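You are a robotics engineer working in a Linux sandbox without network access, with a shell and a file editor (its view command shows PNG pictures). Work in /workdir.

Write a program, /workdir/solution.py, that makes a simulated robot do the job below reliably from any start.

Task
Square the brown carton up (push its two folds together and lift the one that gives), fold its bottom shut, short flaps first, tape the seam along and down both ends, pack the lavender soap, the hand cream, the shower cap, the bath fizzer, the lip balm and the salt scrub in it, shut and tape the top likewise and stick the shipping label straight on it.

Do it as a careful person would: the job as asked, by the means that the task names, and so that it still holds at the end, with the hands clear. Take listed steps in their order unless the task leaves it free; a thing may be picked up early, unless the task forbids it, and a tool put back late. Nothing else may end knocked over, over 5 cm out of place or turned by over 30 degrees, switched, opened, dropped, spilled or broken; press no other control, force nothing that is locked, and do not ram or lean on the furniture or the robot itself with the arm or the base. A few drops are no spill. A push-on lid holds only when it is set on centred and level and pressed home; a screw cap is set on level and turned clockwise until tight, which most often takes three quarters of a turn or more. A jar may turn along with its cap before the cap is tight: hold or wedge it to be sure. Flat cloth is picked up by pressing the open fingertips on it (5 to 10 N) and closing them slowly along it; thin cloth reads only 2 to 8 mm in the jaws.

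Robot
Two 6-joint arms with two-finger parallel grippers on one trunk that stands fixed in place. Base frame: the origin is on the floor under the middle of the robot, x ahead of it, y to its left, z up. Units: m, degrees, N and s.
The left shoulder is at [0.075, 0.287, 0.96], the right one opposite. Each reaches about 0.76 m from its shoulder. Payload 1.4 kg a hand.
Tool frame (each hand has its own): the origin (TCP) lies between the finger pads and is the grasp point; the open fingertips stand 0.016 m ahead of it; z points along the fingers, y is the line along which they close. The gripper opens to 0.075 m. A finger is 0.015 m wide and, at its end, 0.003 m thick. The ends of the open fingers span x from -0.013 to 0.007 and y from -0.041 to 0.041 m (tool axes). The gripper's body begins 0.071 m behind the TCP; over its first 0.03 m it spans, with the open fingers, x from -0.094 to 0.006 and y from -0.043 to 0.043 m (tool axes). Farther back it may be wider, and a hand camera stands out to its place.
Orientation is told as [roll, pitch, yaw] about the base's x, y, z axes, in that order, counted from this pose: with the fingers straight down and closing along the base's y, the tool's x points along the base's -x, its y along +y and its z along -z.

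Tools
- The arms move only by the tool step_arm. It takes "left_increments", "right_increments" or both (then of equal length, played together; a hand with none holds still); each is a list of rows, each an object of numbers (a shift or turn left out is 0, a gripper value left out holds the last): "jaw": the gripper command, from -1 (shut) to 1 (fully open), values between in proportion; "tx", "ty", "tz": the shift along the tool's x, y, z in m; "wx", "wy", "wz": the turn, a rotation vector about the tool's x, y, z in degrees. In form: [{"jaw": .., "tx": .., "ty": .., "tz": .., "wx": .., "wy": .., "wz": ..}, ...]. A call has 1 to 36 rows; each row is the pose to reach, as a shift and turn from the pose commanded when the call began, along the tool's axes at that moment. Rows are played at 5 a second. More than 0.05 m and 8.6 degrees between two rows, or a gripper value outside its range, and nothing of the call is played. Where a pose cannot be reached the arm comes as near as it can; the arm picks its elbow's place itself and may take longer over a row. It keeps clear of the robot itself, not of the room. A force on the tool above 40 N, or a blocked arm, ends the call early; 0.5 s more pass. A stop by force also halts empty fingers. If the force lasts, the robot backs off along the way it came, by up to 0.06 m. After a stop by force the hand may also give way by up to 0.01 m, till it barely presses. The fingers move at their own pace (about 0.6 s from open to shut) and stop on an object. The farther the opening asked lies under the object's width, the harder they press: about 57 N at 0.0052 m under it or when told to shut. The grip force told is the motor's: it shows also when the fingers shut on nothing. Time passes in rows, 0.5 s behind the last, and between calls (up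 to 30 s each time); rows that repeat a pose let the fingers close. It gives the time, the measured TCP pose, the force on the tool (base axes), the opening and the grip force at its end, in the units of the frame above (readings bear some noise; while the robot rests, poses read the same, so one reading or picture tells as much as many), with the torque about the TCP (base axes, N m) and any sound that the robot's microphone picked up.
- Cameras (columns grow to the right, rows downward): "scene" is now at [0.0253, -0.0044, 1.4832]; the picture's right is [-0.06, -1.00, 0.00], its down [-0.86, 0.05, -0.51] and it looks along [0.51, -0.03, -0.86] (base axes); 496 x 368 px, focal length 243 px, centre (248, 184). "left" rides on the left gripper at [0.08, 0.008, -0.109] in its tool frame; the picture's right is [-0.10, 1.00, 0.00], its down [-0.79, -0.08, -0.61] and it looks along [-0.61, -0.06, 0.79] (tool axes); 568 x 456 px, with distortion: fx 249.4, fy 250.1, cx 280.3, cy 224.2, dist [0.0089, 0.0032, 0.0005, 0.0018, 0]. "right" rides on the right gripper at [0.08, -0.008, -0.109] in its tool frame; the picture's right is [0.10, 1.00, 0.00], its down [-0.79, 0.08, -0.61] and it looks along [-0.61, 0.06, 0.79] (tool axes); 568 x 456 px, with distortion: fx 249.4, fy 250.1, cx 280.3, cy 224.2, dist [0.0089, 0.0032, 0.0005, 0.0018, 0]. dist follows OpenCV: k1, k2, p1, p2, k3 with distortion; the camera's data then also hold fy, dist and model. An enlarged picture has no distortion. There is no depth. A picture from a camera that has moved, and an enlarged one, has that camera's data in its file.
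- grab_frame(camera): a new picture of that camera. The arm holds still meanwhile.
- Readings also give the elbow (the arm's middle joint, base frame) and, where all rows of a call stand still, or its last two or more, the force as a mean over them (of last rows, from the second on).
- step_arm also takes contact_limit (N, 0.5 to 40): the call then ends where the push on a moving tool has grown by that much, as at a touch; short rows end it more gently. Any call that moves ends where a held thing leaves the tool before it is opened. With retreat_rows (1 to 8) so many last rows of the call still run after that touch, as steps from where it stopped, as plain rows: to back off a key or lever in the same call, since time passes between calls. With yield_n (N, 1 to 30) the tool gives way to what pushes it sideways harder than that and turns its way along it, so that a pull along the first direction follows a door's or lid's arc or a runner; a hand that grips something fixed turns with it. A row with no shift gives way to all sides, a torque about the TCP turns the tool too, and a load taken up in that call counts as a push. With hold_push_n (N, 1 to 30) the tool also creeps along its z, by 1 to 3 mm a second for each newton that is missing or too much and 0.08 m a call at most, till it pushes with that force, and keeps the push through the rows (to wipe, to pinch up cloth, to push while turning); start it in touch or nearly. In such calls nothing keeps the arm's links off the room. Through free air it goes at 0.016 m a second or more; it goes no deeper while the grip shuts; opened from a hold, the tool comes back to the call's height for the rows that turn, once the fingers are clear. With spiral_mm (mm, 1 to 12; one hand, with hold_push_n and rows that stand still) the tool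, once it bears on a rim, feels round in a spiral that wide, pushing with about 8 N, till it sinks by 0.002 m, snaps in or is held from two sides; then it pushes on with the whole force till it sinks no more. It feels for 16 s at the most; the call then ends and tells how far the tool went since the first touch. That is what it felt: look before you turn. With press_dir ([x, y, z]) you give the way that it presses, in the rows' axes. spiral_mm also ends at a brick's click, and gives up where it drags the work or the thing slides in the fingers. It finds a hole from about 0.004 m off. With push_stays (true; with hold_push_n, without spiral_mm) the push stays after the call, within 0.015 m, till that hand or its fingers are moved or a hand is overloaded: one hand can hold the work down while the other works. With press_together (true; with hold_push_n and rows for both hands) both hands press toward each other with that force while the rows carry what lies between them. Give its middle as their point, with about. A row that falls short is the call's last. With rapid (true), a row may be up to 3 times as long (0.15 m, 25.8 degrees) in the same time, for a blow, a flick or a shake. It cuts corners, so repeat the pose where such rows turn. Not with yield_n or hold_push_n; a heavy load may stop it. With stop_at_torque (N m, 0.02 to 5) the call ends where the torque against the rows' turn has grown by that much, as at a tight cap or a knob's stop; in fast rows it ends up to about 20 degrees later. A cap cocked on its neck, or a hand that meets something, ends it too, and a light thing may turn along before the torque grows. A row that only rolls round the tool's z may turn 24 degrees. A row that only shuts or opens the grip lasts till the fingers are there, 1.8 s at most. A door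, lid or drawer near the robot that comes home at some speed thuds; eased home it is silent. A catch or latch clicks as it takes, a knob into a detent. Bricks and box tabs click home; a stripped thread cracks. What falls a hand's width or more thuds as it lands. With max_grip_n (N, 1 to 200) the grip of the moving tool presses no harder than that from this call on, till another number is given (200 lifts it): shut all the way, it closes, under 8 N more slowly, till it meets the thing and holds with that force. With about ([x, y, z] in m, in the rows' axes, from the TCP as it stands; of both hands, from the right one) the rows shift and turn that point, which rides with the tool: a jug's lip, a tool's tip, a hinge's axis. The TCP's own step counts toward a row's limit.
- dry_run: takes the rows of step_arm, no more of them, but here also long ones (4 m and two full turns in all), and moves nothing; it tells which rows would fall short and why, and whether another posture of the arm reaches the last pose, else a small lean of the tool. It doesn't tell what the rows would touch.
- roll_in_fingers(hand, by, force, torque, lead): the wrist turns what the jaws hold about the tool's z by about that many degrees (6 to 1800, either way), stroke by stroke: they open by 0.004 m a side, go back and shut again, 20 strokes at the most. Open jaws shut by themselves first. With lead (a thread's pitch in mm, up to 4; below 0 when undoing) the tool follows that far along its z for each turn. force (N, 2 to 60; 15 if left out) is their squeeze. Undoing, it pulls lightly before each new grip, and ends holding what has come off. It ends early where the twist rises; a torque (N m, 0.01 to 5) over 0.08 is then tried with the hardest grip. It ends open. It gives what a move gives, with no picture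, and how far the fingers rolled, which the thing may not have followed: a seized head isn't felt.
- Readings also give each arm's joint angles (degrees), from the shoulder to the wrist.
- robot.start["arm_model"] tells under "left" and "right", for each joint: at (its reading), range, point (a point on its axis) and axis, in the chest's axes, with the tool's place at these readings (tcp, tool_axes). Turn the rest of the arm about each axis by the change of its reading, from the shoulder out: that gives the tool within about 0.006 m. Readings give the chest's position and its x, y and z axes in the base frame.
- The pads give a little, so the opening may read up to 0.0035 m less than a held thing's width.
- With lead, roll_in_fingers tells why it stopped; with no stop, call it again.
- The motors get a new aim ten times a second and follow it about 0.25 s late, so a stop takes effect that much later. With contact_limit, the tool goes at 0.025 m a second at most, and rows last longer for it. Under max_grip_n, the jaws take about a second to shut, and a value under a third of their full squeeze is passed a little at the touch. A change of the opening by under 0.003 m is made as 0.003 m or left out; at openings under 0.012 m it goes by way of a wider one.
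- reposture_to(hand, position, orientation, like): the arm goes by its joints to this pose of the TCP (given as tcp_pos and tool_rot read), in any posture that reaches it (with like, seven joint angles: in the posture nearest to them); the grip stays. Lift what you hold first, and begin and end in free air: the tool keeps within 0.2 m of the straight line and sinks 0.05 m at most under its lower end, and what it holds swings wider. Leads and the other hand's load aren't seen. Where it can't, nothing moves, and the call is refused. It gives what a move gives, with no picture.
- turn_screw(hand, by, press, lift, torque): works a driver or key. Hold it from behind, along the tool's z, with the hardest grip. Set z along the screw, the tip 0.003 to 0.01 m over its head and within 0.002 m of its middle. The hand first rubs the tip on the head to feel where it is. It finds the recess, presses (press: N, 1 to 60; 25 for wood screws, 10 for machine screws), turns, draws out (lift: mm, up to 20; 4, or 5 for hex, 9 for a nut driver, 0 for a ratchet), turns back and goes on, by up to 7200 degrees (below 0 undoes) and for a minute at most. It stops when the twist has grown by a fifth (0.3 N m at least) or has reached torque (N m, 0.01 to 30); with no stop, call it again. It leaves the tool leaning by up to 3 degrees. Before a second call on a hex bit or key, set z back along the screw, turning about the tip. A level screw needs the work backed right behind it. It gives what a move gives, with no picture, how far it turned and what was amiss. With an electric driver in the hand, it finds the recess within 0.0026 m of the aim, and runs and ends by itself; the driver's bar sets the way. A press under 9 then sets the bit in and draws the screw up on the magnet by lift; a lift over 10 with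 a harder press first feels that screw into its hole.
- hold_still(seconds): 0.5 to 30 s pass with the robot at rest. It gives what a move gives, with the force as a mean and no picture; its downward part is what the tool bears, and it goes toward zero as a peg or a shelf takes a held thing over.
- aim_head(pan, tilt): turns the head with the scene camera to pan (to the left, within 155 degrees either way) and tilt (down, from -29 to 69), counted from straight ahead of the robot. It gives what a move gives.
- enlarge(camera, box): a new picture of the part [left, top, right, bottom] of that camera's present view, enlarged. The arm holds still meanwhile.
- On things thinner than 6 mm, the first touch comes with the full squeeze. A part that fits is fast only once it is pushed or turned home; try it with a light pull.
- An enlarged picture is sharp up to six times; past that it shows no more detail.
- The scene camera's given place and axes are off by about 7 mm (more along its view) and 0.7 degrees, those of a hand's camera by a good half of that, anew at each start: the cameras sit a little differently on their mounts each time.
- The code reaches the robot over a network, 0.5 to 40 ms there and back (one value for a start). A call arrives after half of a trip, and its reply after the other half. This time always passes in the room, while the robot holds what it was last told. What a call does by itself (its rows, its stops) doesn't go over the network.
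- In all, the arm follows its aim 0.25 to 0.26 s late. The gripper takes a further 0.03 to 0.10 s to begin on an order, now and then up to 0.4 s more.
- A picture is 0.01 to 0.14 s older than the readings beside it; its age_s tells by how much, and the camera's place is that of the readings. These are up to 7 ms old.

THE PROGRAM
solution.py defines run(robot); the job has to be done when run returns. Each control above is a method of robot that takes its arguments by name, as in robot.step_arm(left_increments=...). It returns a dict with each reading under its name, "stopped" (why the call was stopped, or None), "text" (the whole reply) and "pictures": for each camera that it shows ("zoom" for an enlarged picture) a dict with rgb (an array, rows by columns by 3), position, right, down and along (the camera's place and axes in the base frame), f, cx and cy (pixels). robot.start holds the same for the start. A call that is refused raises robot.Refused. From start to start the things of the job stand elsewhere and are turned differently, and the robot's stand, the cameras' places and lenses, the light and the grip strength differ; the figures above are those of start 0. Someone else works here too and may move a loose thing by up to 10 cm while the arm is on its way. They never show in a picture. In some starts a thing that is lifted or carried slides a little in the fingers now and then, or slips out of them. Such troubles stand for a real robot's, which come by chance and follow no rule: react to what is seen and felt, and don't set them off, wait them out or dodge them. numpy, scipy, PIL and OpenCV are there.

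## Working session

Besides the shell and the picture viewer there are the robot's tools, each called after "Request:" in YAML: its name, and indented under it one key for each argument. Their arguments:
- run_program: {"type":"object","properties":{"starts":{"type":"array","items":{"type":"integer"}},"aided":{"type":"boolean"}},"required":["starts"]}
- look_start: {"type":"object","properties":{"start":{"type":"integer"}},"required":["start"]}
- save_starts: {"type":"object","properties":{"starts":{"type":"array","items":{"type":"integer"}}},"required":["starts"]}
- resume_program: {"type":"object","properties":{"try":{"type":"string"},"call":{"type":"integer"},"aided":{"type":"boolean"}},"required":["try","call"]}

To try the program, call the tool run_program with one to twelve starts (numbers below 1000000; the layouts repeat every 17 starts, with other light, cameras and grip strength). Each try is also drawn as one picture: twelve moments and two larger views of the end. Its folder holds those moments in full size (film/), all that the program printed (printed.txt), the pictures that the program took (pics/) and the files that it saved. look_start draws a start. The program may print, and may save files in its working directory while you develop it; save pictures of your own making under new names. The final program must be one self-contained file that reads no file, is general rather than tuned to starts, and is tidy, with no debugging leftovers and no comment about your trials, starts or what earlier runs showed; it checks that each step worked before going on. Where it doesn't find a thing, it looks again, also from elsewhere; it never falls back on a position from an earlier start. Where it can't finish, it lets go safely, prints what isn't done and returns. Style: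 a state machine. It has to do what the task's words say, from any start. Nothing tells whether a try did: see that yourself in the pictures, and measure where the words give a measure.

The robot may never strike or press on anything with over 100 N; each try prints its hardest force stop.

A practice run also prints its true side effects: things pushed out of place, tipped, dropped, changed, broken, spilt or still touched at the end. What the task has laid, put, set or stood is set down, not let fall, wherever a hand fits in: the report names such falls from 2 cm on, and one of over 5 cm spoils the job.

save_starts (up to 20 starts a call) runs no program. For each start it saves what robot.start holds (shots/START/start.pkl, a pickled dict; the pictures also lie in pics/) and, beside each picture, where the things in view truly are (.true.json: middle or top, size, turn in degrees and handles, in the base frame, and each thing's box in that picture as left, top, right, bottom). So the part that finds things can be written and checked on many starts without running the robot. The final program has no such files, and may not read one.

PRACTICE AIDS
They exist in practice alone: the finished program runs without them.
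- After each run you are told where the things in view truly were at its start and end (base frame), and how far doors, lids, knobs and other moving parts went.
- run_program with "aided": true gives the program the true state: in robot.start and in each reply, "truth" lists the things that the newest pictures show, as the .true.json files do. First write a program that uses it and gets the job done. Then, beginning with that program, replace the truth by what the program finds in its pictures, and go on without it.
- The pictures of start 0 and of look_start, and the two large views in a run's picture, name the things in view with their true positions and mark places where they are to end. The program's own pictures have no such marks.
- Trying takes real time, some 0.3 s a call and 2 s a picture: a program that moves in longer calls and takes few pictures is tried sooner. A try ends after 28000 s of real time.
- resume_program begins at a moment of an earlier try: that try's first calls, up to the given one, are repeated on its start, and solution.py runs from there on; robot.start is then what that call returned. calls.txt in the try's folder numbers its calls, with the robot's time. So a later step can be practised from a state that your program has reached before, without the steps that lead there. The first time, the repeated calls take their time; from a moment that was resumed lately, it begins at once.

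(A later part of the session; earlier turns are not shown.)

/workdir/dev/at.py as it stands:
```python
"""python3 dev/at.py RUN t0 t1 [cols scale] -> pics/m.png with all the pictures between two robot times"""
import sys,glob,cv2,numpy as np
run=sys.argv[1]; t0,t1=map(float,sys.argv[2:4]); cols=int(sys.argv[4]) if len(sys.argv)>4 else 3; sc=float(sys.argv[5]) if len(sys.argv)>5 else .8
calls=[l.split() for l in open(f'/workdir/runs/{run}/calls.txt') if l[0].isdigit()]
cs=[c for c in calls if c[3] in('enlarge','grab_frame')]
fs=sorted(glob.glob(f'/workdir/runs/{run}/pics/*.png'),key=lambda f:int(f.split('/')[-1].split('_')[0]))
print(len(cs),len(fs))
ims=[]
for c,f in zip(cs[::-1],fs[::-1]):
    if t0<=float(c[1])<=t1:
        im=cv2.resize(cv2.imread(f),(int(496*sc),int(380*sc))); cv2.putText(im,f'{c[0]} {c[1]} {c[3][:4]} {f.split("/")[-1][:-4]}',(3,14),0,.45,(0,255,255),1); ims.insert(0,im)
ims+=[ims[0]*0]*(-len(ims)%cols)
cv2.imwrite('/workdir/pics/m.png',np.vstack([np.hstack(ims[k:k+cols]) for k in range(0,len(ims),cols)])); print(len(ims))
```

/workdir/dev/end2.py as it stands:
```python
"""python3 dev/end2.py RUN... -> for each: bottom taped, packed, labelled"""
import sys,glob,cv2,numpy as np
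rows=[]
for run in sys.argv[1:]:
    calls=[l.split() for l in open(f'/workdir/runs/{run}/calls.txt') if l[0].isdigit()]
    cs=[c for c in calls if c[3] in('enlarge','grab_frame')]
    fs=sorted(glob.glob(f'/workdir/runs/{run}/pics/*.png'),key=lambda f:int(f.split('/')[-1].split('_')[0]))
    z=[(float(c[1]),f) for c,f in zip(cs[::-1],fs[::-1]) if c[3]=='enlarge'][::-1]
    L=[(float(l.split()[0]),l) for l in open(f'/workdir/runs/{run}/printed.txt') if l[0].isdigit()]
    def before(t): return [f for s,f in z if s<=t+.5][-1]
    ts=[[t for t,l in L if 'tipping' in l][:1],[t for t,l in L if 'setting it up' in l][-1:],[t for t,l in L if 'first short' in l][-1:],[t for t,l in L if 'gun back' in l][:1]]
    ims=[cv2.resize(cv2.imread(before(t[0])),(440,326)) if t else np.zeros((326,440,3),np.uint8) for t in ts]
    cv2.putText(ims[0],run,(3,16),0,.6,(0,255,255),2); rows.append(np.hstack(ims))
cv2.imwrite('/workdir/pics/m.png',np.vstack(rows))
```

View /workdir/pics/m.png

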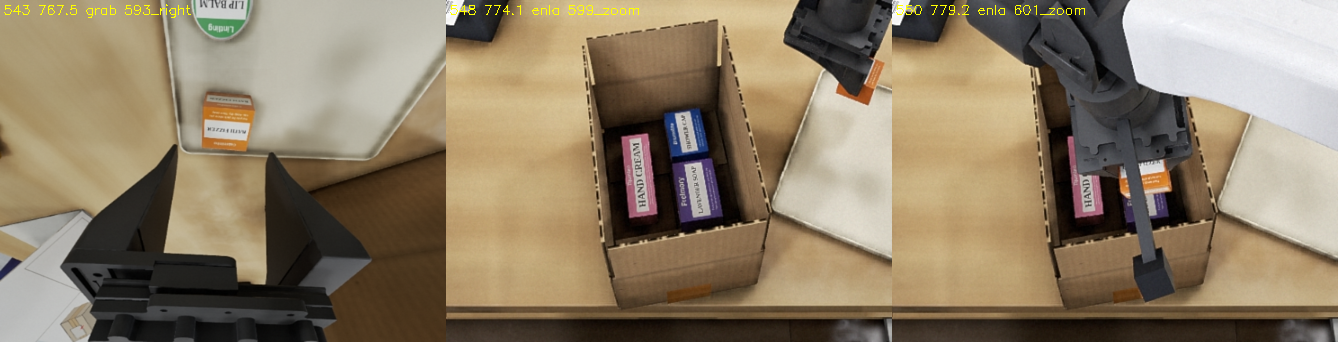

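View /workdir/runs/098_start63/film/11_1262s.png

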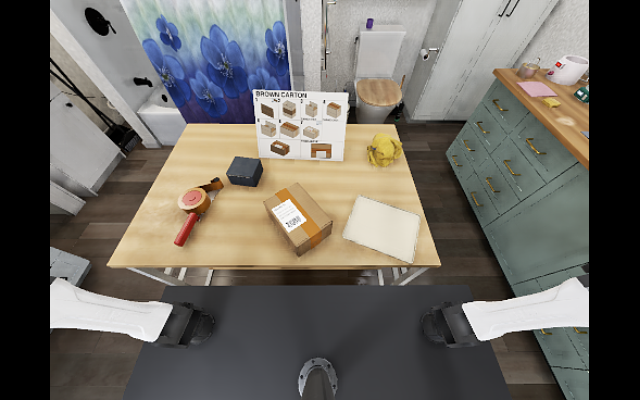

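Request:
run_program:
  starts: [71,61,65,55]

```text
start 71: the program ran to its end; ended at 1401 s after 989 calls; force stops 1, the hardest at 41 N; side effects: none; picture: runs/099_start71/film.png
truly, at the start (base frame, m): brown carton middle [0.395, 0.261, 0.742], turned -79.0 degrees; lavender soap middle [0.388, -0.121, 0.758], turned -168.0 degrees; brown carton inside top [0.351, 0.253, 0.818], turned -79.0 degrees; hand cream middle [0.387, -0.207, 0.759], turned -174.0 degrees; shower cap middle [0.421, -0.288, 0.757], turned -168.0 degrees; bath fizzer middle [0.307, -0.306, 0.762], turned -174.0 degrees; lip balm middle [0.286, -0.224, 0.754], turned -171.0 degrees; salt scrub middle [0.285, -0.141, 0.762], turned -171.0 degrees; shipping label middle [0.543, 0.332, 0.815], turned -82.0 degrees; brown carton front bottom flap middle [0.307, 0.244, 0.742], turned to 0.0 degrees (shut 90.0, open 0.0); brown carton left bottom flap middle [0.305, 0.28, 0.748], turned to 0.0 degrees (shut 90.0, open 0.0); brown carton left wall middle [0.388, 0.295, 0.748], turned to 2.0 degrees (shut 90.0, open 0.0); brown carton back bottom flap middle [0.335, 0.097, 0.751], turned to 0.0 degrees (shut 90.0, open 0.0); brown carton back wall middle [0.422, 0.114, 0.751], turned to 178.0 degrees (shut 90.0, open 0.0); gift tray middle [0.353, -0.213, 0.745], turned -171.0 degrees; brown carton right bottom flap middle [0.345, 0.063, 0.744], turned to -0.0 degrees (shut 90.0, open 0.0)
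truly, at the end (base frame, m): brown carton middle [0.368, 0.132, 0.792], turned 37.0 degrees; shipping label middle [0.391, 0.098, 0.845], turned -53.0 degrees; red tape gun middle [0.343, 0.509, 0.769], turned 3.0 degrees
truly, parts that move: brown carton front bottom flap turns from 90 (shut) to 0 (open) degrees: 0 at the start, -6.6 to 90.3 on the way, 90 at the end; brown carton left bottom flap turns from 90 (shut) to 0 (open) degrees: 0 at the start, -0.4 to 118.7 on the way, 89.7 at the end; brown carton left wall turns from 90 (shut) to 0 (open) degrees: 2 at the start, 2 to 135 on the way, 89.9 at the end; brown carton back bottom flap turns from 90 (shut) to 0 (open) degrees: 0 at the start, -40.2 to 90.3 on the way, 90 at the end; brown carton back wall turns from 90 (shut) to 0 (open) degrees: 178 at the start, 45 to 178 on the way, 90.1 at the end; brown carton right bottom flap turns from 90 (shut) to 0 (open) degrees: -0 at the start, -0 to 129.1 on the way, 89.7 at the end; brown carton right wall turns from 90 (shut) to 0 (open) degrees: 2 at the start, 2 to 135 on the way, 89.9 at the end; brown carton back top flap turns from 90 (shut) to 0 (open) degrees: 0 at the start, -10.4 to 90.3 on the way, 90.3 at the end
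1 s: measuring the cameras and arms
63 s: finding the things
63 s: making room round the carton
118 s: making room round the carton
137 s: making room round the carton
137 s: squaring the carton up
173 s: bending its walls square
200 s: standing it on end
227 s: laying the tape gun ready
253 s: folding the first short flap
Trouble: the flap has sprung back
324 s: folding the first short flap
383 s: folding the second short flap
423 s: folding the first long flap
469 s: folding the second long flap
501 s: taping the seam
635 s: tipping the carton over
730 s: setting it upright
755 s: packing
791 s: packing
825 s: packing
858 s: packing
891 s: packing
Trouble: stopped in row 1 (right hand): the force on the tool passed its limit at 41 N (the readings are from after the stop); the commanded pose is now the measured one
913 s: packing
959 s: packing
1000 s: folding the first short flap
1046 s: folding the second short flap
1088 s: folding the first long flap
1134 s: folding the second long flap
1165 s: taping the seam
1298 s: peeling the label off its feeder
1316 s: laying the label on
1331 s: rubbing the label down
1374 s: putting the tape gun back
The job is done.

start 61: the program ran to its end; ended at 1248 s after 921 calls; force stops 0; side effects: none; picture: runs/099_start61/film.png
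truly, at the start (base frame, m): lavender soap middle [0.496, -0.384, 0.758], turned 74.0 degrees; brown carton inside top [0.373, 0.109, 0.818], turned -103.0 degrees; hand cream middle [0.42, -0.342, 0.759], turned 68.0 degrees; shower cap middle [0.334, -0.333, 0.757], turned 74.0 degrees; bath fizzer middle [0.371, -0.224, 0.762], turned 68.0 degrees; lip balm middle [0.454, -0.245, 0.754], turned 71.0 degrees; salt scrub middle [0.527, -0.284, 0.762], turned 71.0 degrees; shipping label middle [0.603, 0.25, 0.815], turned -94.0 degrees; brown carton front bottom flap middle [0.33, 0.119, 0.742], turned to 0.0 degrees (shut 90.0, open 0.0); brown carton left bottom flap middle [0.342, 0.152, 0.748], turned to 0.0 degrees (shut 90.0, open 0.0); brown carton back bottom flap middle [0.297, -0.027, 0.751], turned to 0.0 degrees (shut 90.0, open 0.0); brown carton right bottom flap middle [0.293, -0.062, 0.744], turned to -0.0 degrees (shut 90.0, open 0.0); brown carton left wall middle [0.425, 0.133, 0.748], turned to 2.0 degrees (shut 90.0, open 0.0); brown carton back wall middle [0.383, -0.047, 0.751], turned to 178.0 degrees (shut 90.0, open 0.0); brown carton right wall middle [0.376, -0.081, 0.744], turned to 2.0 degrees (shut 90.0, open 0.0); brown carton left top flap middle [0.507, 0.115, 0.748], turned to 0.0 degrees (shut 90.0, open 0.0)
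truly, at the end (base frame, m): brown carton middle [0.368, 0.08, 0.792], turned 34.0 degrees; shipping label middle [0.396, 0.049, 0.845], turned -56.0 degrees
truly, parts that move: brown carton front bottom flap turns from 90 (shut) to 0 (open) degrees: 0 at the start, -1.4 to 90.3 on the way, 90 at the end; brown carton left bottom flap turns from 90 (shut) to 0 (open) degrees: 0 at the start, -0.2 to 130.9 on the way, 89.7 at the end; brown carton back bottom flap turns from 90 (shut) to 0 (open) degrees: 0 at the start, -19.3 to 90.3 on the way, 90 at the end; brown carton right bottom flap turns from 90 (shut) to 0 (open) degrees: -0 at the start, -0 to 129.3 on the way, 89.7 at the end; brown carton left wall turns from 90 (shut) to 0 (open) degrees: 2 at the start, 2 to 135 on the way, 89 at the end; brown carton back wall turns from 90 (shut) to 0 (open) degrees: 178 at the start, 45 to 178 on the way, 91 at the end; brown carton right wall turns from 90 (shut) to 0 (open) degrees: 2 at the start, 2 to 92.8 on the way, 89 at the end; brown carton left top flap turns from 90 (shut) to 0 (open) degrees: 0 at the start, -4.7 to 136.2 on the way, 90 at the end
1 s: measuring the cameras and arms
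61 s: finding the things
61 s: making room round the carton
112 s: making room round the carton
135 s: making room round the carton
135 s: squaring the carton up
171 s: bending its walls square
197 s: standing it on end
223 s: laying the tape gun ready
243 s: folding the first short flap
294 s: folding the second short flap
341 s: folding the first long flap
390 s: folding the second long flap
422 s: taping the seam
554 s: tipping the carton over
624 s: setting it upright
649 s: packing
684 s: packing
717 s: packing
752 s: packing
784 s: packing
818 s: packing
857 s: folding the first short flap
901 s: folding the second short flap
942 s: folding the first long flap
989 s: folding the second long flap
1017 s: taping the seam
1151 s: peeling the label off its feeder
1170 s: laying the label on
1182 s: rubbing the label down
1221 s: putting the tape gun back
The job is done.

start 65: the program ran to its end; ended at 1260 s after 905 calls; force stops 0; side effects: none; picture: runs/099_start65/film.png
truly, at the start (base frame, m): lavender soap middle [0.478, -0.328, 0.758], turned 44.0 degrees; brown carton inside top [0.393, 0.274, 0.818], turned -96.0 degrees; hand cream middle [0.434, -0.254, 0.759], turned 38.0 degrees; shower cap middle [0.363, -0.203, 0.757], turned 44.0 degrees; bath fizzer middle [0.45, -0.127, 0.762], turned 38.0 degrees; lip balm middle [0.511, -0.187, 0.754], turned 41.0 degrees; salt scrub middle [0.555, -0.257, 0.762], turned 41.0 degrees; shipping label middle [0.636, 0.353, 0.815], turned -94.0 degrees; brown carton back bottom flap middle [0.335, 0.129, 0.751], turned to 0.0 degrees (shut 90.0, open 0.0); brown carton right bottom flap middle [0.335, 0.094, 0.744], turned to -0.0 degrees (shut 90.0, open 0.0); brown carton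 right wall middle [0.42, 0.086, 0.744], turned to 2.0 degrees (shut 90.0, open 0.0); brown carton back wall middle [0.423, 0.121, 0.751], turned to 178.0 degrees (shut 90.0, open 0.0); brown carton front bottom flap middle [0.349, 0.278, 0.742], turned to 0.0 degrees (shut 90.0, open 0.0); gift tray middle [0.46, -0.231, 0.745], turned 41.0 degrees; brown carton left bottom flap middle [0.357, 0.313, 0.748], turned to 0.0 degrees (shut 90.0, open 0.0); brown carton right top flap middle [0.504, 0.077, 0.744], turned to -0.0 degrees (shut 90.0, open 0.0)
truly, at the end (base frame, m): brown carton middle [0.386, 0.113, 0.792], turned 35.0 degrees; shipping label middle [0.416, 0.083, 0.845], turned -55.0 degrees
truly, parts that move: brown carton back bottom flap turns from 90 (shut) to 0 (open) degrees: 0 at the start, -17 to 90.3 on the way, 90 at the end; brown carton right bottom flap turns from 90 (shut) to 0 (open) degrees: -0 at the start, -0 to 128.3 on the way, 89.7 at the end; brown carton right wall turns from 90 (shut) to 0 (open) degrees: 2 at the start, 2 to 135 on the way, 89.1 at the end; brown carton back wall turns from 90 (shut) to 0 (open) degrees: 178 at the start, 45 to 178 on the way, 90.9 at the end; brown carton front bottom flap turns from 90 (shut) to 0 (open) degrees: 0 at the start, -1.5 to 90.3 on the way, 90 at the end; brown carton left bottom flap turns from 90 (shut) to 0 (open) degrees: 0 at the start, 0 to 130.2 on the way, 89.7 at the end; brown carton right top flap turns from 90 (shut) to 0 (open) degrees: -0 at the start, -26.1 to 130.9 on the way, 89.9 at the end; brown carton back top flap turns from 90 (shut) to 0 (open) degrees: 0 at the start, -0.9 to 90.2 on the way, 90.2 at the end
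1 s: measuring the cameras and arms
63 s: finding the things
63 s: making room round the carton
117 s: making room round the carton
135 s: making room round the carton
135 s: squaring the carton up
173 s: bending its walls square
200 s: standing it on end
224 s: laying the tape gun ready
244 s: folding the first short flap
296 s: folding the second short flap
338 s: folding the first long flap
384 s: folding the second long flap
414 s: taping the seam
549 s: tipping the carton over
617 s: setting it upright
642 s: packing
Trouble: the lavender soap has moved
654 s: packing
694 s: packing
725 s: packing
759 s: packing
791 s: packing
826 s: packing
868 s: folding the first short flap
913 s: folding the second short flap
953 s: folding the first long flap
998 s: folding the second long flap
1027 s: taping the seam
1160 s: peeling the label off its feeder
1177 s: laying the label on
1190 s: rubbing the label down
1232 s: putting the tape gun back
The job is done.

start 55: the program ran to its end; ended at 1248 s after 921 calls; force stops 0; side effects: none; picture: runs/099_start55/film.png
truly, at the start (base frame, m): lavender soap middle [0.269, -0.281, 0.758], turned -87.0 degrees; brown carton inside top [0.338, 0.045, 0.818], turned -84.0 degrees; hand cream middle [0.354, -0.296, 0.759], turned -93.0 degrees; shower cap middle [0.439, -0.276, 0.757], turned -87.0 degrees; bath fizzer middle [0.439, -0.391, 0.762], turned -93.0 degrees; lip balm middle [0.354, -0.399, 0.754], turned -90.0 degrees; salt scrub middle [0.272, -0.386, 0.762], turned -90.0 degrees; shipping label middle [0.536, 0.187, 0.815], turned -80.0 degrees; brown carton front bottom flap middle [0.294, 0.041, 0.742], turned to 0.0 degrees (shut 90.0, open 0.0); brown carton left bottom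 flap middle [0.294, 0.076, 0.748], turned to 0.0 degrees (shut 90.0, open 0.0); brown carton back bottom flap middle [0.309, -0.108, 0.751], turned to 0.0 degrees (shut 90.0, open 0.0); brown carton left wall middle [0.379, 0.084, 0.748], turned to 2.0 degrees (shut 90.0, open 0.0); brown carton right bottom flap middle [0.316, -0.143, 0.744], turned to -0.0 degrees (shut 90.0, open 0.0); brown carton back wall middle [0.397, -0.1, 0.751], turned to 178.0 degrees (shut 90.0, open 0.0); brown carton right wall middle [0.4, -0.135, 0.744], turned to 2.0 degrees (shut 90.0, open 0.0); brown carton left top flap middle [0.463, 0.093, 0.748], turned to 0.0 degrees (shut 90.0, open 0.0)
truly, at the end (base frame, m): brown carton middle [0.364, 0.057, 0.792], turned 33.0 degrees; shipping label middle [0.39, 0.023, 0.845], turned -56.0 degrees
truly, parts that move: brown carton front bottom flap turns from 90 (shut) to 0 (open) degrees: 0 at the start, -1.4 to 90.3 on the way, 90 at the end; brown carton left bottom flap turns from 90 (shut) to 0 (open) degrees: 0 at the start, 0 to 132 on the way, 89.7 at the end; brown carton back bottom flap turns from 90 (shut) to 0 (open) degrees: 0 at the start, -15 to 90.3 on the way, 90 at the end; brown carton left wall turns from 90 (shut) to 0 (open) degrees: 2 at the start, 2 to 135 on the way, 89.1 at the end; brown carton right bottom flap turns from 90 (shut) to 0 (open) degrees: -0 at the start, -0 to 129.6 on the way, 89.7 at the end; brown carton back wall turns from 90 (shut) to 0 (open) degrees: 178 at the start, 45 to 178 on the way, 90.9 at the end; brown carton right wall turns from 90 (shut) to 0 (open) degrees: 2 at the start, 2 to 92.7 on the way, 89.1 at the end; brown carton left top flap turns from 90 (shut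) to 0 (open) degrees: 0 at the start, -3.5 to 136.2 on the way, 90 at the end
1 s: measuring the cameras and arms
61 s: finding the things
61 s: making room round the carton
111 s: making room round the carton
129 s: making room round the carton
147 s: making room round the carton
147 s: squaring the carton up
184 s: bending its walls square
210 s: standing it on end
234 s: laying the tape gun ready
253 s: folding the first short flap
306 s: folding the second short flap
348 s: folding the first long flap
393 s: folding the second long flap
424 s: taping the seam
561 s: tipping the carton over
621 s: setting it upright
647 s: packing
684 s: packing
717 s: packing
755 s: packing
793 s: packing
825 s: packing
863 s: folding the first short flap
906 s: folding the second short flap
944 s: folding the first long flap
989 s: folding the second long flap
1017 s: taping the seam
1150 s: peeling the label off its feeder
1167 s: laying the label on
1178 s: rubbing the label down
1221 s: putting the tape gun back
The job is done.
```

```bash
cd /workdir; cp -r src src_099; cp solution.py dev/final_099.py; python3 dev/at.py 099_start71 885 1000 5 0.7; cp pics/m.png pics/m1.png; python3 dev/end2.py 099_start71 099_start61 099_start65 099_start55; awk '$2>888 && $2<914 {printf "%s:%s:%s ", $1, $2, substr($4,1,4)}' runs/099_start71/calls.txt
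```

```text
170 173
15
621:890.2:step 622:891.1:step 623:895.1:step 624:895.1:grab 625:896.9:step 626:898.6:step 627:899.4:step 628:900.2:step 629:901.0:step 630:901.7:step 631:903.2:step 632:905.0:step 633:908.4:step 634:909.1:repo 635:911.9:step 636:912.7:repo 637:912.7:enla 638:913.1:enla 
```

View /workdir/pics/m.png

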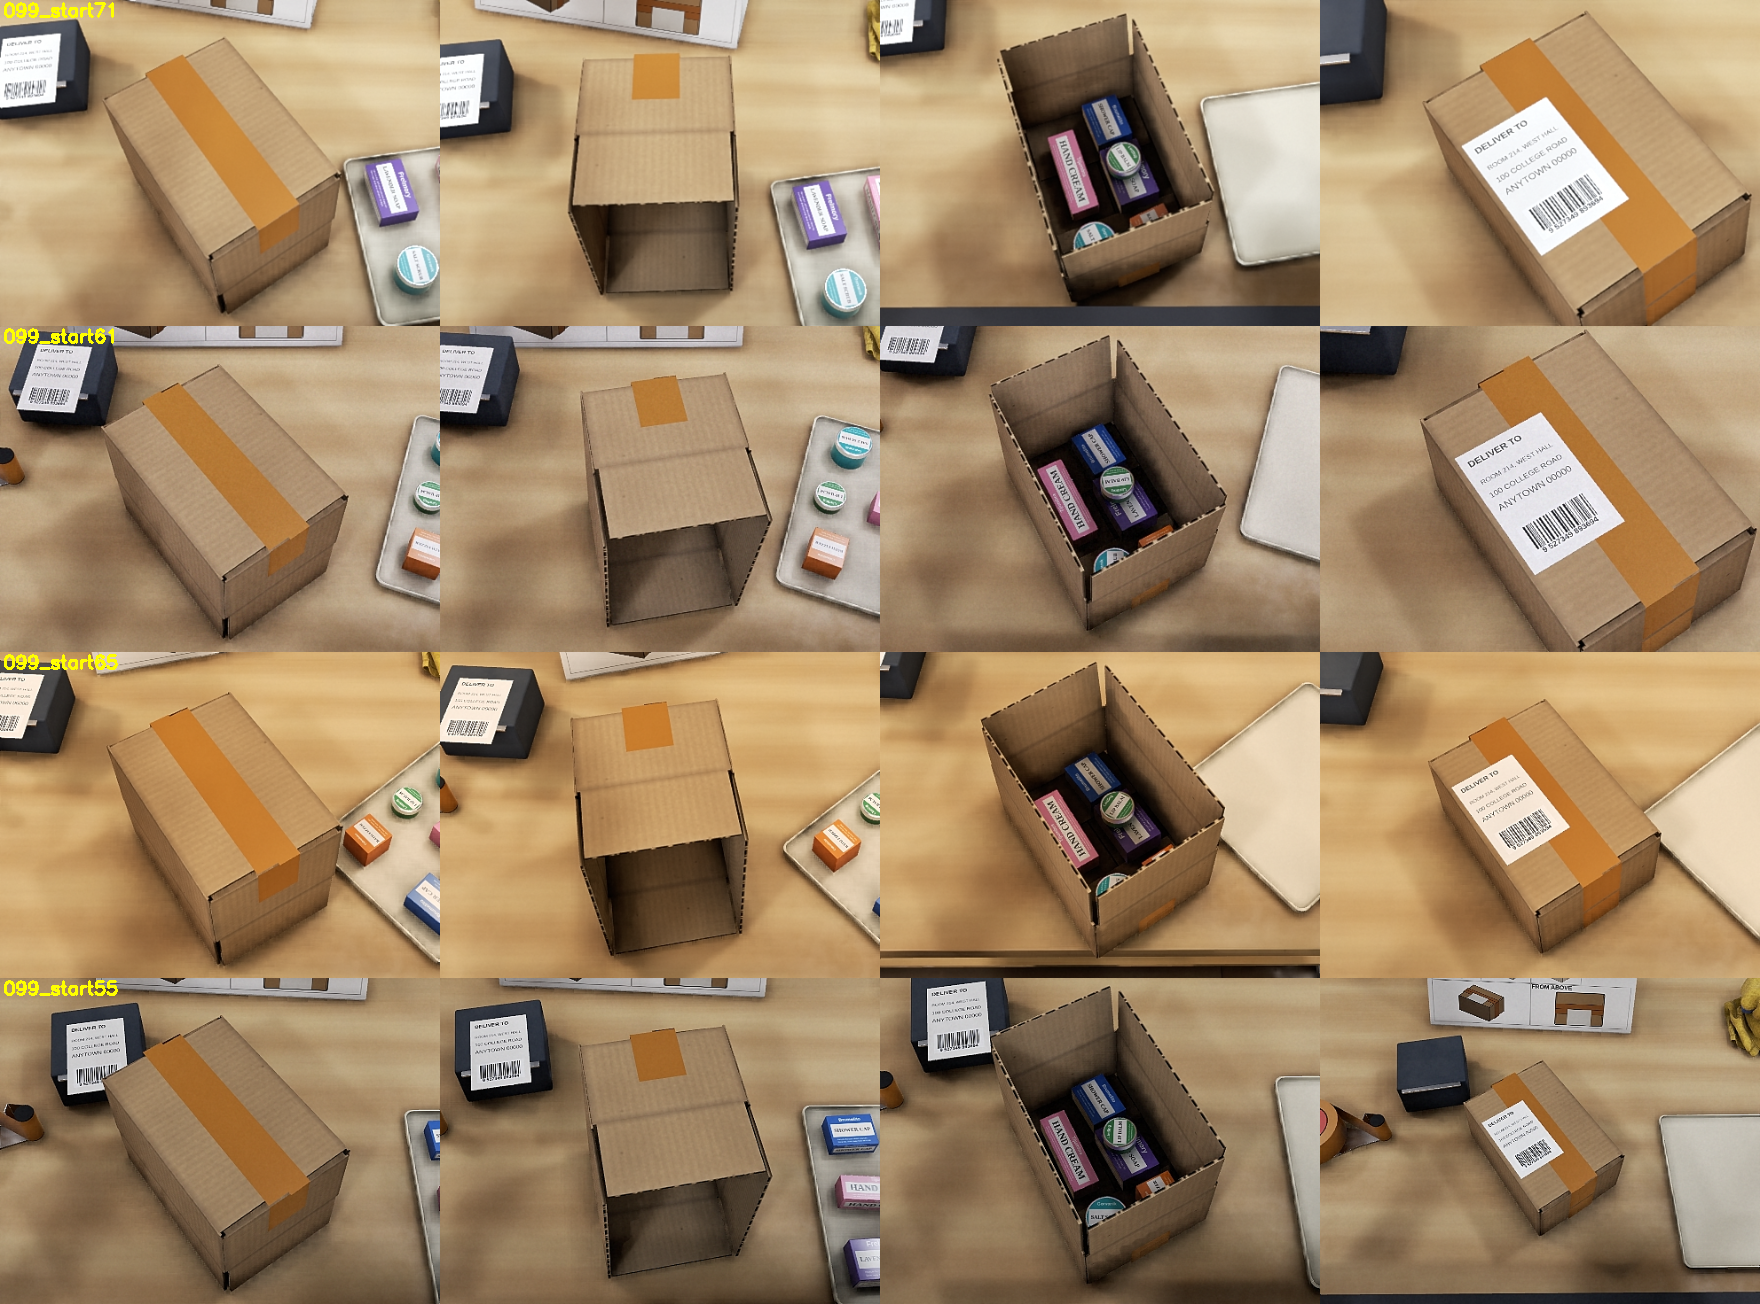

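View /workdir/pics/m1.png

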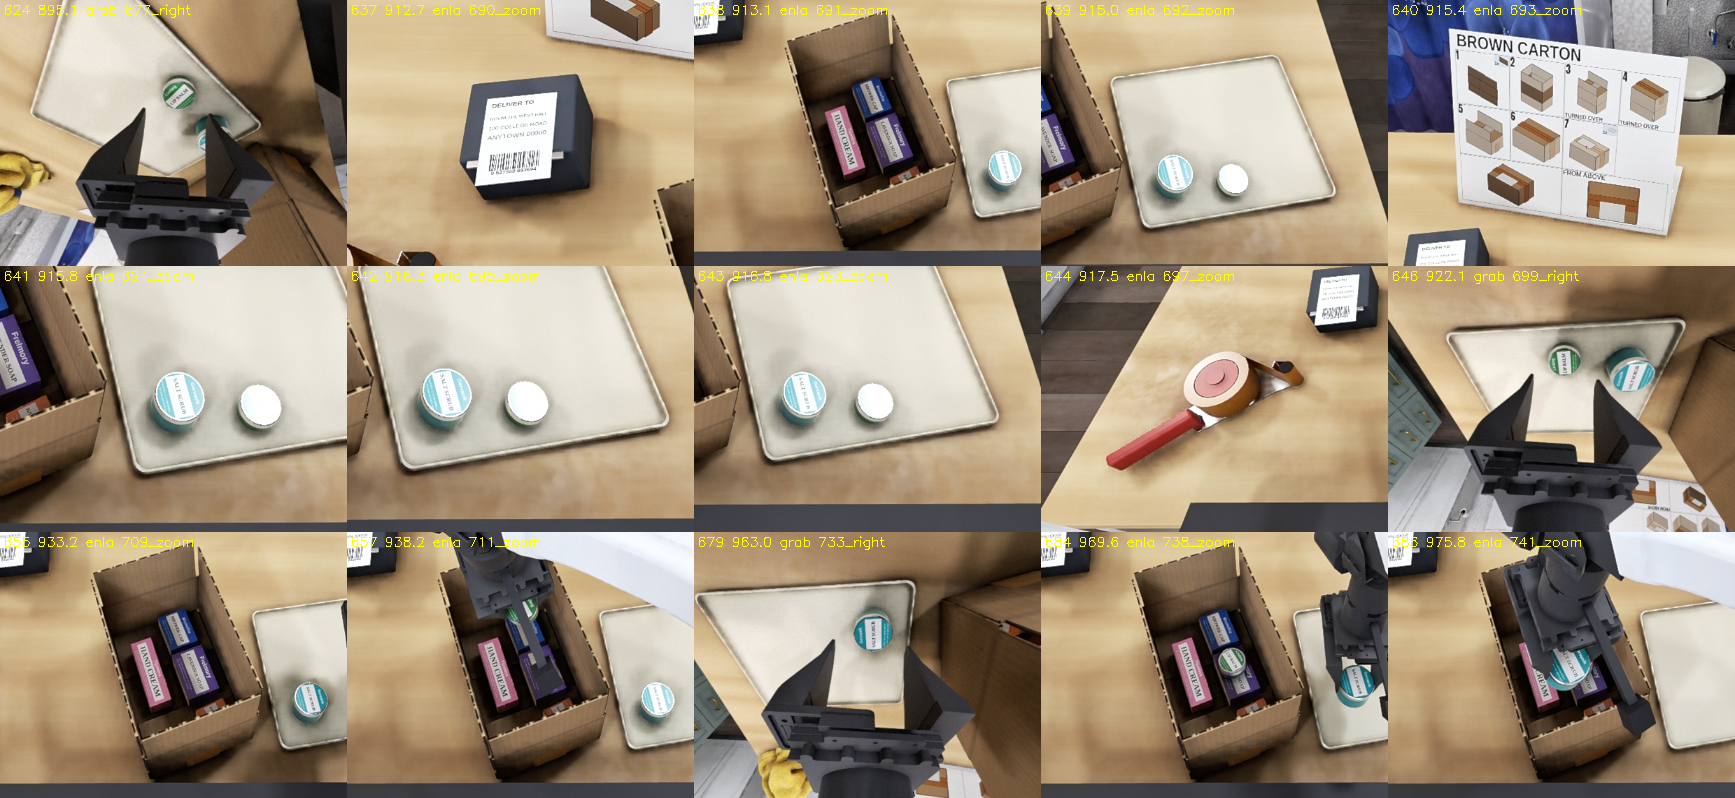

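Request:
run_program:
  starts: [51,67,74,70]

```text
start 51: the program ran to its end; ended at 1266 s after 914 calls; force stops 0; side effects: none; picture: runs/100_start51/film.png
truly, at the start (base frame, m): brown carton middle [0.478, 0.149, 0.742], turned -69.0 degrees; lavender soap middle [0.606, -0.259, 0.758], turned 125.0 degrees; brown carton inside top [0.436, 0.133, 0.818], turned -69.0 degrees; hand cream middle [0.526, -0.292, 0.759], turned 119.0 degrees; shower cap middle [0.464, -0.354, 0.757], turned 125.0 degrees; bath fizzer middle [0.403, -0.256, 0.762], turned 119.0 degrees; lip balm middle [0.471, -0.204, 0.754], turned 122.0 degrees; salt scrub middle [0.547, -0.172, 0.762], turned 122.0 degrees; shipping label middle [0.653, 0.327, 0.815], turned -89.0 degrees; brown carton left bottom flap middle [0.386, 0.151, 0.748], turned to 0.0 degrees (shut 90.0, open 0.0); brown carton front bottom flap middle [0.395, 0.117, 0.742], turned to 0.0 degrees (shut 90.0, open 0.0); brown carton left wall middle [0.465, 0.182, 0.748], turned to 2.0 degrees (shut 90.0, open 0.0); brown carton back bottom flap middle [0.449, -0.023, 0.751], turned to 0.0 degrees (shut 90.0, open 0.0); brown carton right bottom flap middle [0.465, -0.054, 0.744], turned to -0.0 degrees (shut 90.0, open 0.0); brown carton back wall middle [0.532, 0.01, 0.751], turned to 178.0 degrees (shut 90.0, open 0.0); brown carton left top flap middle [0.545, 0.213, 0.748], turned to 0.0 degrees (shut 90.0, open 0.0)
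truly, at the end (base frame, m): brown carton middle [0.382, 0.079, 0.792], turned 34.0 degrees; shipping label middle [0.411, 0.047, 0.845], turned -55.0 degrees
truly, parts that move: brown carton left bottom flap turns from 90 (shut) to 0 (open) degrees: 0 at the start, 0 to 127.5 on the way, 89.7 at the end; brown carton front bottom flap turns from 90 (shut) to 0 (open) degrees: 0 at the start, -1.5 to 90.3 on the way, 90 at the end; brown carton left wall turns from 90 (shut) to 0 (open) degrees: 2 at the start, 2 to 135 on the way, 89 at the end; brown carton back bottom flap turns from 90 (shut) to 0 (open) degrees: 0 at the start, -29.5 to 90.3 on the way, 90 at the end; brown carton right bottom flap turns from 90 (shut) to 0 (open) degrees: -0 at the start, -0 to 128.5 on the way, 89.7 at the end; brown carton back wall turns from 90 (shut) to 0 (open) degrees: 178 at the start, 45 to 178 on the way, 91 at the end; brown carton left top flap turns from 90 (shut) to 0 (open) degrees: 0 at the start, -4.5 to 136.3 on the way, 90 at the end; brown carton right wall turns from 90 (shut) to 0 (open) degrees: 2 at the start, 2 to 135 on the way, 89.1 at the end
1 s: measuring the cameras and arms
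60 s: finding the things
60 s: making room round the carton
114 s: making room round the carton
134 s: making room round the carton
134 s: squaring the carton up
170 s: bending its walls square
197 s: standing it on end
222 s: laying the tape gun ready
243 s: folding the first short flap
296 s: folding the second short flap
338 s: folding the first long flap
385 s: folding the second long flap
417 s: taping the seam
548 s: tipping the carton over
645 s: setting it upright
670 s: packing
706 s: packing
740 s: packing
775 s: packing
804 s: packing
836 s: packing
877 s: folding the first short flap
920 s: folding the second short flap
961 s: folding the first long flap
1007 s: folding the second long flap
1037 s: taping the seam
1167 s: peeling the label off its feeder
1185 s: laying the label on
1197 s: rubbing the label down
1238 s: putting the tape gun back
The job is done.

start 67: the program ran to its end; ended at 1238 s after 894 calls; force stops 0; side effects: none; picture: runs/100_start67/film.png
truly, at the start (base frame, m): lavender soap middle [0.476, -0.424, 0.758], turned 40.0 degrees; brown carton inside top [0.413, 0.119, 0.818], turned -63.0 degrees; hand cream middle [0.437, -0.347, 0.759], turned 34.0 degrees; shower cap middle [0.37, -0.291, 0.757], turned 40.0 degrees; bath fizzer middle [0.462, -0.222, 0.762], turned 34.0 degrees; lip balm middle [0.52, -0.285, 0.754], turned 37.0 degrees; salt scrub middle [0.558, -0.358, 0.762], turned 37.0 degrees; shipping label middle [0.643, 0.271, 0.815], turned -85.0 degrees; brown carton left bottom flap middle [0.361, 0.132, 0.748], turned to 0.0 degrees (shut 90.0, open 0.0); brown carton front bottom flap middle [0.374, 0.099, 0.742], turned to 0.0 degrees (shut 90.0, open 0.0); brown carton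 right bottom flap middle [0.46, -0.065, 0.744], turned to -0.0 degrees (shut 90.0, open 0.0); brown carton back bottom flap middle [0.441, -0.035, 0.751], turned to 0.0 degrees (shut 90.0, open 0.0); gift tray middle [0.465, -0.326, 0.745], turned 37.0 degrees; brown carton left wall middle [0.437, 0.17, 0.748], turned to 2.0 degrees (shut 90.0, open 0.0); brown carton back wall middle [0.52, 0.005, 0.751], turned to 178.0 degrees (shut 90.0, open 0.0); brown carton left top flap middle [0.513, 0.208, 0.748], turned to 0.0 degrees (shut 90.0, open 0.0)
truly, at the end (base frame, m): brown carton middle [0.376, 0.075, 0.792], turned 35.0 degrees; shipping label middle [0.404, 0.043, 0.845], turned -54.0 degrees
truly, parts that move: brown carton left bottom flap turns from 90 (shut) to 0 (open) degrees: 0 at the start, 0 to 127.6 on the way, 89.7 at the end; brown carton front bottom flap turns from 90 (shut) to 0 (open) degrees: 0 at the start, -1.4 to 90.3 on the way, 90 at the end; brown carton right bottom flap turns from 90 (shut) to 0 (open) degrees: -0 at the start, -0 to 127.4 on the way, 89.7 at the end; brown carton back bottom flap turns from 90 (shut) to 0 (open) degrees: 0 at the start, -36.9 to 90.3 on the way, 90 at the end; brown carton left wall turns from 90 (shut) to 0 (open) degrees: 2 at the start, 2 to 135 on the way, 89.1 at the end; brown carton back wall turns from 90 (shut) to 0 (open) degrees: 178 at the start, 45 to 178 on the way, 90.9 at the end; brown carton left top flap turns from 90 (shut) to 0 (open) degrees: 0 at the start, -3.2 to 134.7 on the way, 90 at the end; brown carton back top flap turns from 90 (shut) to 0 (open) degrees: 0 at the start, -0.3 to 90.3 on the way, 90.3 at the end
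1 s: measuring the cameras and arms
63 s: finding the things
63 s: making room round the carton
117 s: making room round the carton
137 s: making room round the carton
137 s: squaring the carton up
172 s: bending its walls square
199 s: standing it on end
224 s: laying the tape gun ready
243 s: folding the first short flap
292 s: folding the second short flap
341 s: folding the first long flap
389 s: folding the second long flap
420 s: taping the seam
553 s: tipping the carton over
617 s: setting it upright
643 s: packing
679 s: packing
713 s: packing
744 s: packing
778 s: packing
813 s: packing
848 s: folding the first short flap
896 s: folding the second short flap
938 s: folding the first long flap
984 s: folding the second long flap
1013 s: taping the seam
1143 s: peeling the label off its feeder
1160 s: laying the label on
1174 s: rubbing the label down
1214 s: putting the tape gun back
The job is done.

start 74: the program ran to its end; ended at 1244 s after 895 calls; force stops 0; side effects: none; picture: runs/100_start74/film.png
truly, at the start (base frame, m): lavender soap middle [0.429, -0.475, 0.758], turned 25.0 degrees; brown carton inside top [0.407, 0.117, 0.818], turned -112.0 degrees; hand cream middle [0.411, -0.39, 0.759], turned 19.0 degrees; shower cap middle [0.36, -0.319, 0.757], turned 25.0 degrees; bath fizzer middle [0.466, -0.276, 0.762], turned 19.0 degrees; lip balm middle [0.506, -0.351, 0.754], turned 22.0 degrees; salt scrub middle [0.525, -0.432, 0.762], turned 22.0 degrees; shipping label middle [0.64, 0.229, 0.815], turned -69.0 degrees; brown carton back bottom flap middle [0.31, -0.006, 0.751], turned to 0.0 degrees (shut 90.0, open 0.0); brown carton right wall middle [0.379, -0.072, 0.744], turned to 2.0 degrees (shut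 90.0, open 0.0); brown carton right bottom flap middle [0.3, -0.04, 0.744], turned to -0.0 degrees (shut 90.0, open 0.0); brown carton right top flap middle [0.458, -0.103, 0.744], turned to -0.0 degrees (shut 90.0, open 0.0); brown carton back wall middle [0.392, -0.039, 0.751], turned to 178.0 degrees (shut 90.0, open 0.0); brown carton front bottom flap middle [0.366, 0.133, 0.742], turned to 0.0 degrees (shut 90.0, open 0.0); gift tray middle [0.443, -0.377, 0.745], turned 22.0 degrees; brown carton left bottom flap middle [0.383, 0.164, 0.748], turned to 0.0 degrees (shut 90.0, open 0.0)
truly, at the end (base frame, m): brown carton middle [0.365, 0.077, 0.792], turned 36.0 degrees; shipping label middle [0.395, 0.04, 0.845], turned -54.0 degrees
truly, parts that move: brown carton back bottom flap turns from 90 (shut) to 0 (open) degrees: 0 at the start, -39.1 to 90.3 on the way, 90 at the end; brown carton right wall turns from 90 (shut) to 0 (open) degrees: 2 at the start, 2 to 95.6 on the way, 89 at the end; brown carton right bottom flap turns from 90 (shut) to 0 (open) degrees: -0 at the start, -0 to 125.5 on the way, 89.7 at the end; brown carton right top flap turns from 90 (shut) to 0 (open) degrees: -0 at the start, -21 to 134.4 on the way, 90 at the end; brown carton back wall turns from 90 (shut) to 0 (open) degrees: 178 at the start, 45 to 178 on the way, 91 at the end; brown carton front bottom flap turns from 90 (shut) to 0 (open) degrees: 0 at the start, -2.5 to 90.3 on the way, 90 at the end; brown carton left bottom flap turns from 90 (shut) to 0 (open) degrees: 0 at the start, 0 to 132.5 on the way, 89.7 at the end; brown carton back top flap turns from 90 (shut) to 0 (open) degrees: 0 at the start, -1.5 to 90.3 on the way, 90.3 at the end
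1 s: measuring the cameras and arms
62 s: finding the things
62 s: making room round the carton
116 s: making room round the carton
116 s: squaring the carton up
151 s: bending its walls square
178 s: standing it on end
203 s: laying the tape gun ready
232 s: folding the first short flap
283 s: folding the second short flap
330 s: folding the first long flap
378 s: folding the second long flap
408 s: taping the seam
540 s: tipping the carton over
607 s: setting it upright
632 s: packing
669 s: packing
706 s: packing
740 s: packing
775 s: packing
812 s: packing
854 s: folding the first short flap
900 s: folding the second short flap
939 s: folding the first long flap
984 s: folding the second long flap
1013 s: taping the seam
1143 s: peeling the label off its feeder
1160 s: laying the label on
1175 s: rubbing the label down
1217 s: putting the tape gun back
The job is done.

start 70: the program ran to its end; ended at 1482 s after 1029 calls; force stops 0; side effects: none; picture: runs/100_start70/film.png
truly, at the start (base frame, m): lavender soap middle [0.496, -0.318, 0.758], turned 63.0 degrees; brown carton inside top [0.405, 0.276, 0.818], turned -112.0 degrees; hand cream middle [0.43, -0.262, 0.759], turned 57.0 degrees; shower cap middle [0.347, -0.237, 0.757], turned 63.0 degrees; bath fizzer middle [0.405, -0.138, 0.762], turned 57.0 degrees; lip balm middle [0.482, -0.173, 0.754], turned 60.0 degrees; salt scrub middle [0.546, -0.226, 0.762], turned 60.0 degrees; shipping label middle [0.593, 0.422, 0.815], turned -98.0 degrees; brown carton back bottom flap middle [0.308, 0.154, 0.751], turned to 0.0 degrees (shut 90.0, open 0.0); brown carton back wall middle [0.391, 0.121, 0.751], turned to 178.0 degrees (shut 90.0, open 0.0); brown carton front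 bottom flap middle [0.364, 0.293, 0.742], turned to 0.0 degrees (shut 90.0, open 0.0); brown carton right wall middle [0.377, 0.088, 0.744], turned to 2.0 degrees (shut 90.0, open 0.0); brown carton left bottom flap middle [0.381, 0.324, 0.748], turned to 0.0 degrees (shut 90.0, open 0.0); brown carton left wall middle [0.46, 0.292, 0.748], turned to 2.0 degrees (shut 90.0, open 0.0); brown carton back top flap middle [0.473, 0.087, 0.751], turned to 0.0 degrees (shut 90.0, open 0.0); brown carton right top flap middle [0.456, 0.056, 0.744], turned to -0.0 degrees (shut 90.0, open 0.0)
truly, at the end (base frame, m): brown carton middle [0.313, 0.147, 0.792], turned 46.0 degrees; shipping label middle [0.349, 0.12, 0.845], turned -44.0 degrees; red tape gun middle [0.384, 0.584, 0.769], turned 4.0 degrees
truly, parts that move: brown carton back bottom flap turns from 90 (shut) to 0 (open) degrees: 0 at the start, -37.5 to 90.2 on the way, 90 at the end; brown carton back wall turns from 90 (shut) to 0 (open) degrees: 178 at the start, 45 to 178 on the way, 90.9 at the end; brown carton front bottom flap turns from 90 (shut) to 0 (open) degrees: 0 at the start, -25.8 to 90.3 on the way, 90 at the end; brown carton right wall turns from 90 (shut) to 0 (open) degrees: 2 at the start, 2 to 135 on the way, 89.1 at the end; brown carton left bottom flap turns from 90 (shut) to 0 (open) degrees: 0 at the start, -1.4 to 126.8 on the way, 89.7 at the end; brown carton left wall turns from 90 (shut) to 0 (open) degrees: 2 at the start, 2 to 135 on the way, 89.1 at the end; brown carton back top flap turns from 90 (shut) to 0 (open) degrees: 0 at the start, -74.8 to 90.3 on the way, 90.1 at the end; brown carton right top flap turns from 90 (shut) to 0 (open) degrees: -0 at the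 start, -27.5 to 129.6 on the way, 89.9 at the end
1 s: measuring the cameras and arms
61 s: finding the things
61 s: making room round the carton
115 s: making room round the carton
135 s: making room round the carton
135 s: squaring the carton up
172 s: bending its walls square
199 s: standing it on end
228 s: laying the tape gun ready
255 s: folding the first short flap
Trouble: the flap is not between the fingers
279 s: folding the first short flap
338 s: folding the second short flap
399 s: folding the first long flap
448 s: folding the second long flap
479 s: taping the seam
611 s: tipping the carton over
735 s: setting it upright
769 s: packing
802 s: packing
833 s: packing
866 s: packing
Trouble: the bath fizzer is not seen where it should be
878 s: moving the carton to where it can be packed
912 s: packing
948 s: packing
983 s: packing
1024 s: folding the first short flap
1068 s: folding the second short flap
1122 s: folding the first long flap
Trouble: the flap does not follow the fingers
1165 s: folding the first long flap
1216 s: folding the second long flap
1245 s: taping the seam
1381 s: peeling the label off its feeder
1401 s: laying the label on
1414 s: rubbing the label down
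1456 s: putting the tape gun back
The job is done.
```

```bash
cd /workdir; cmp solution.py dev/final_099.py && cmp solution.py runs/100_start70/solution.py && echo same; python3 dev/end2.py 100_start51 100_start67 100_start74 100_start70
```

```text
same
```

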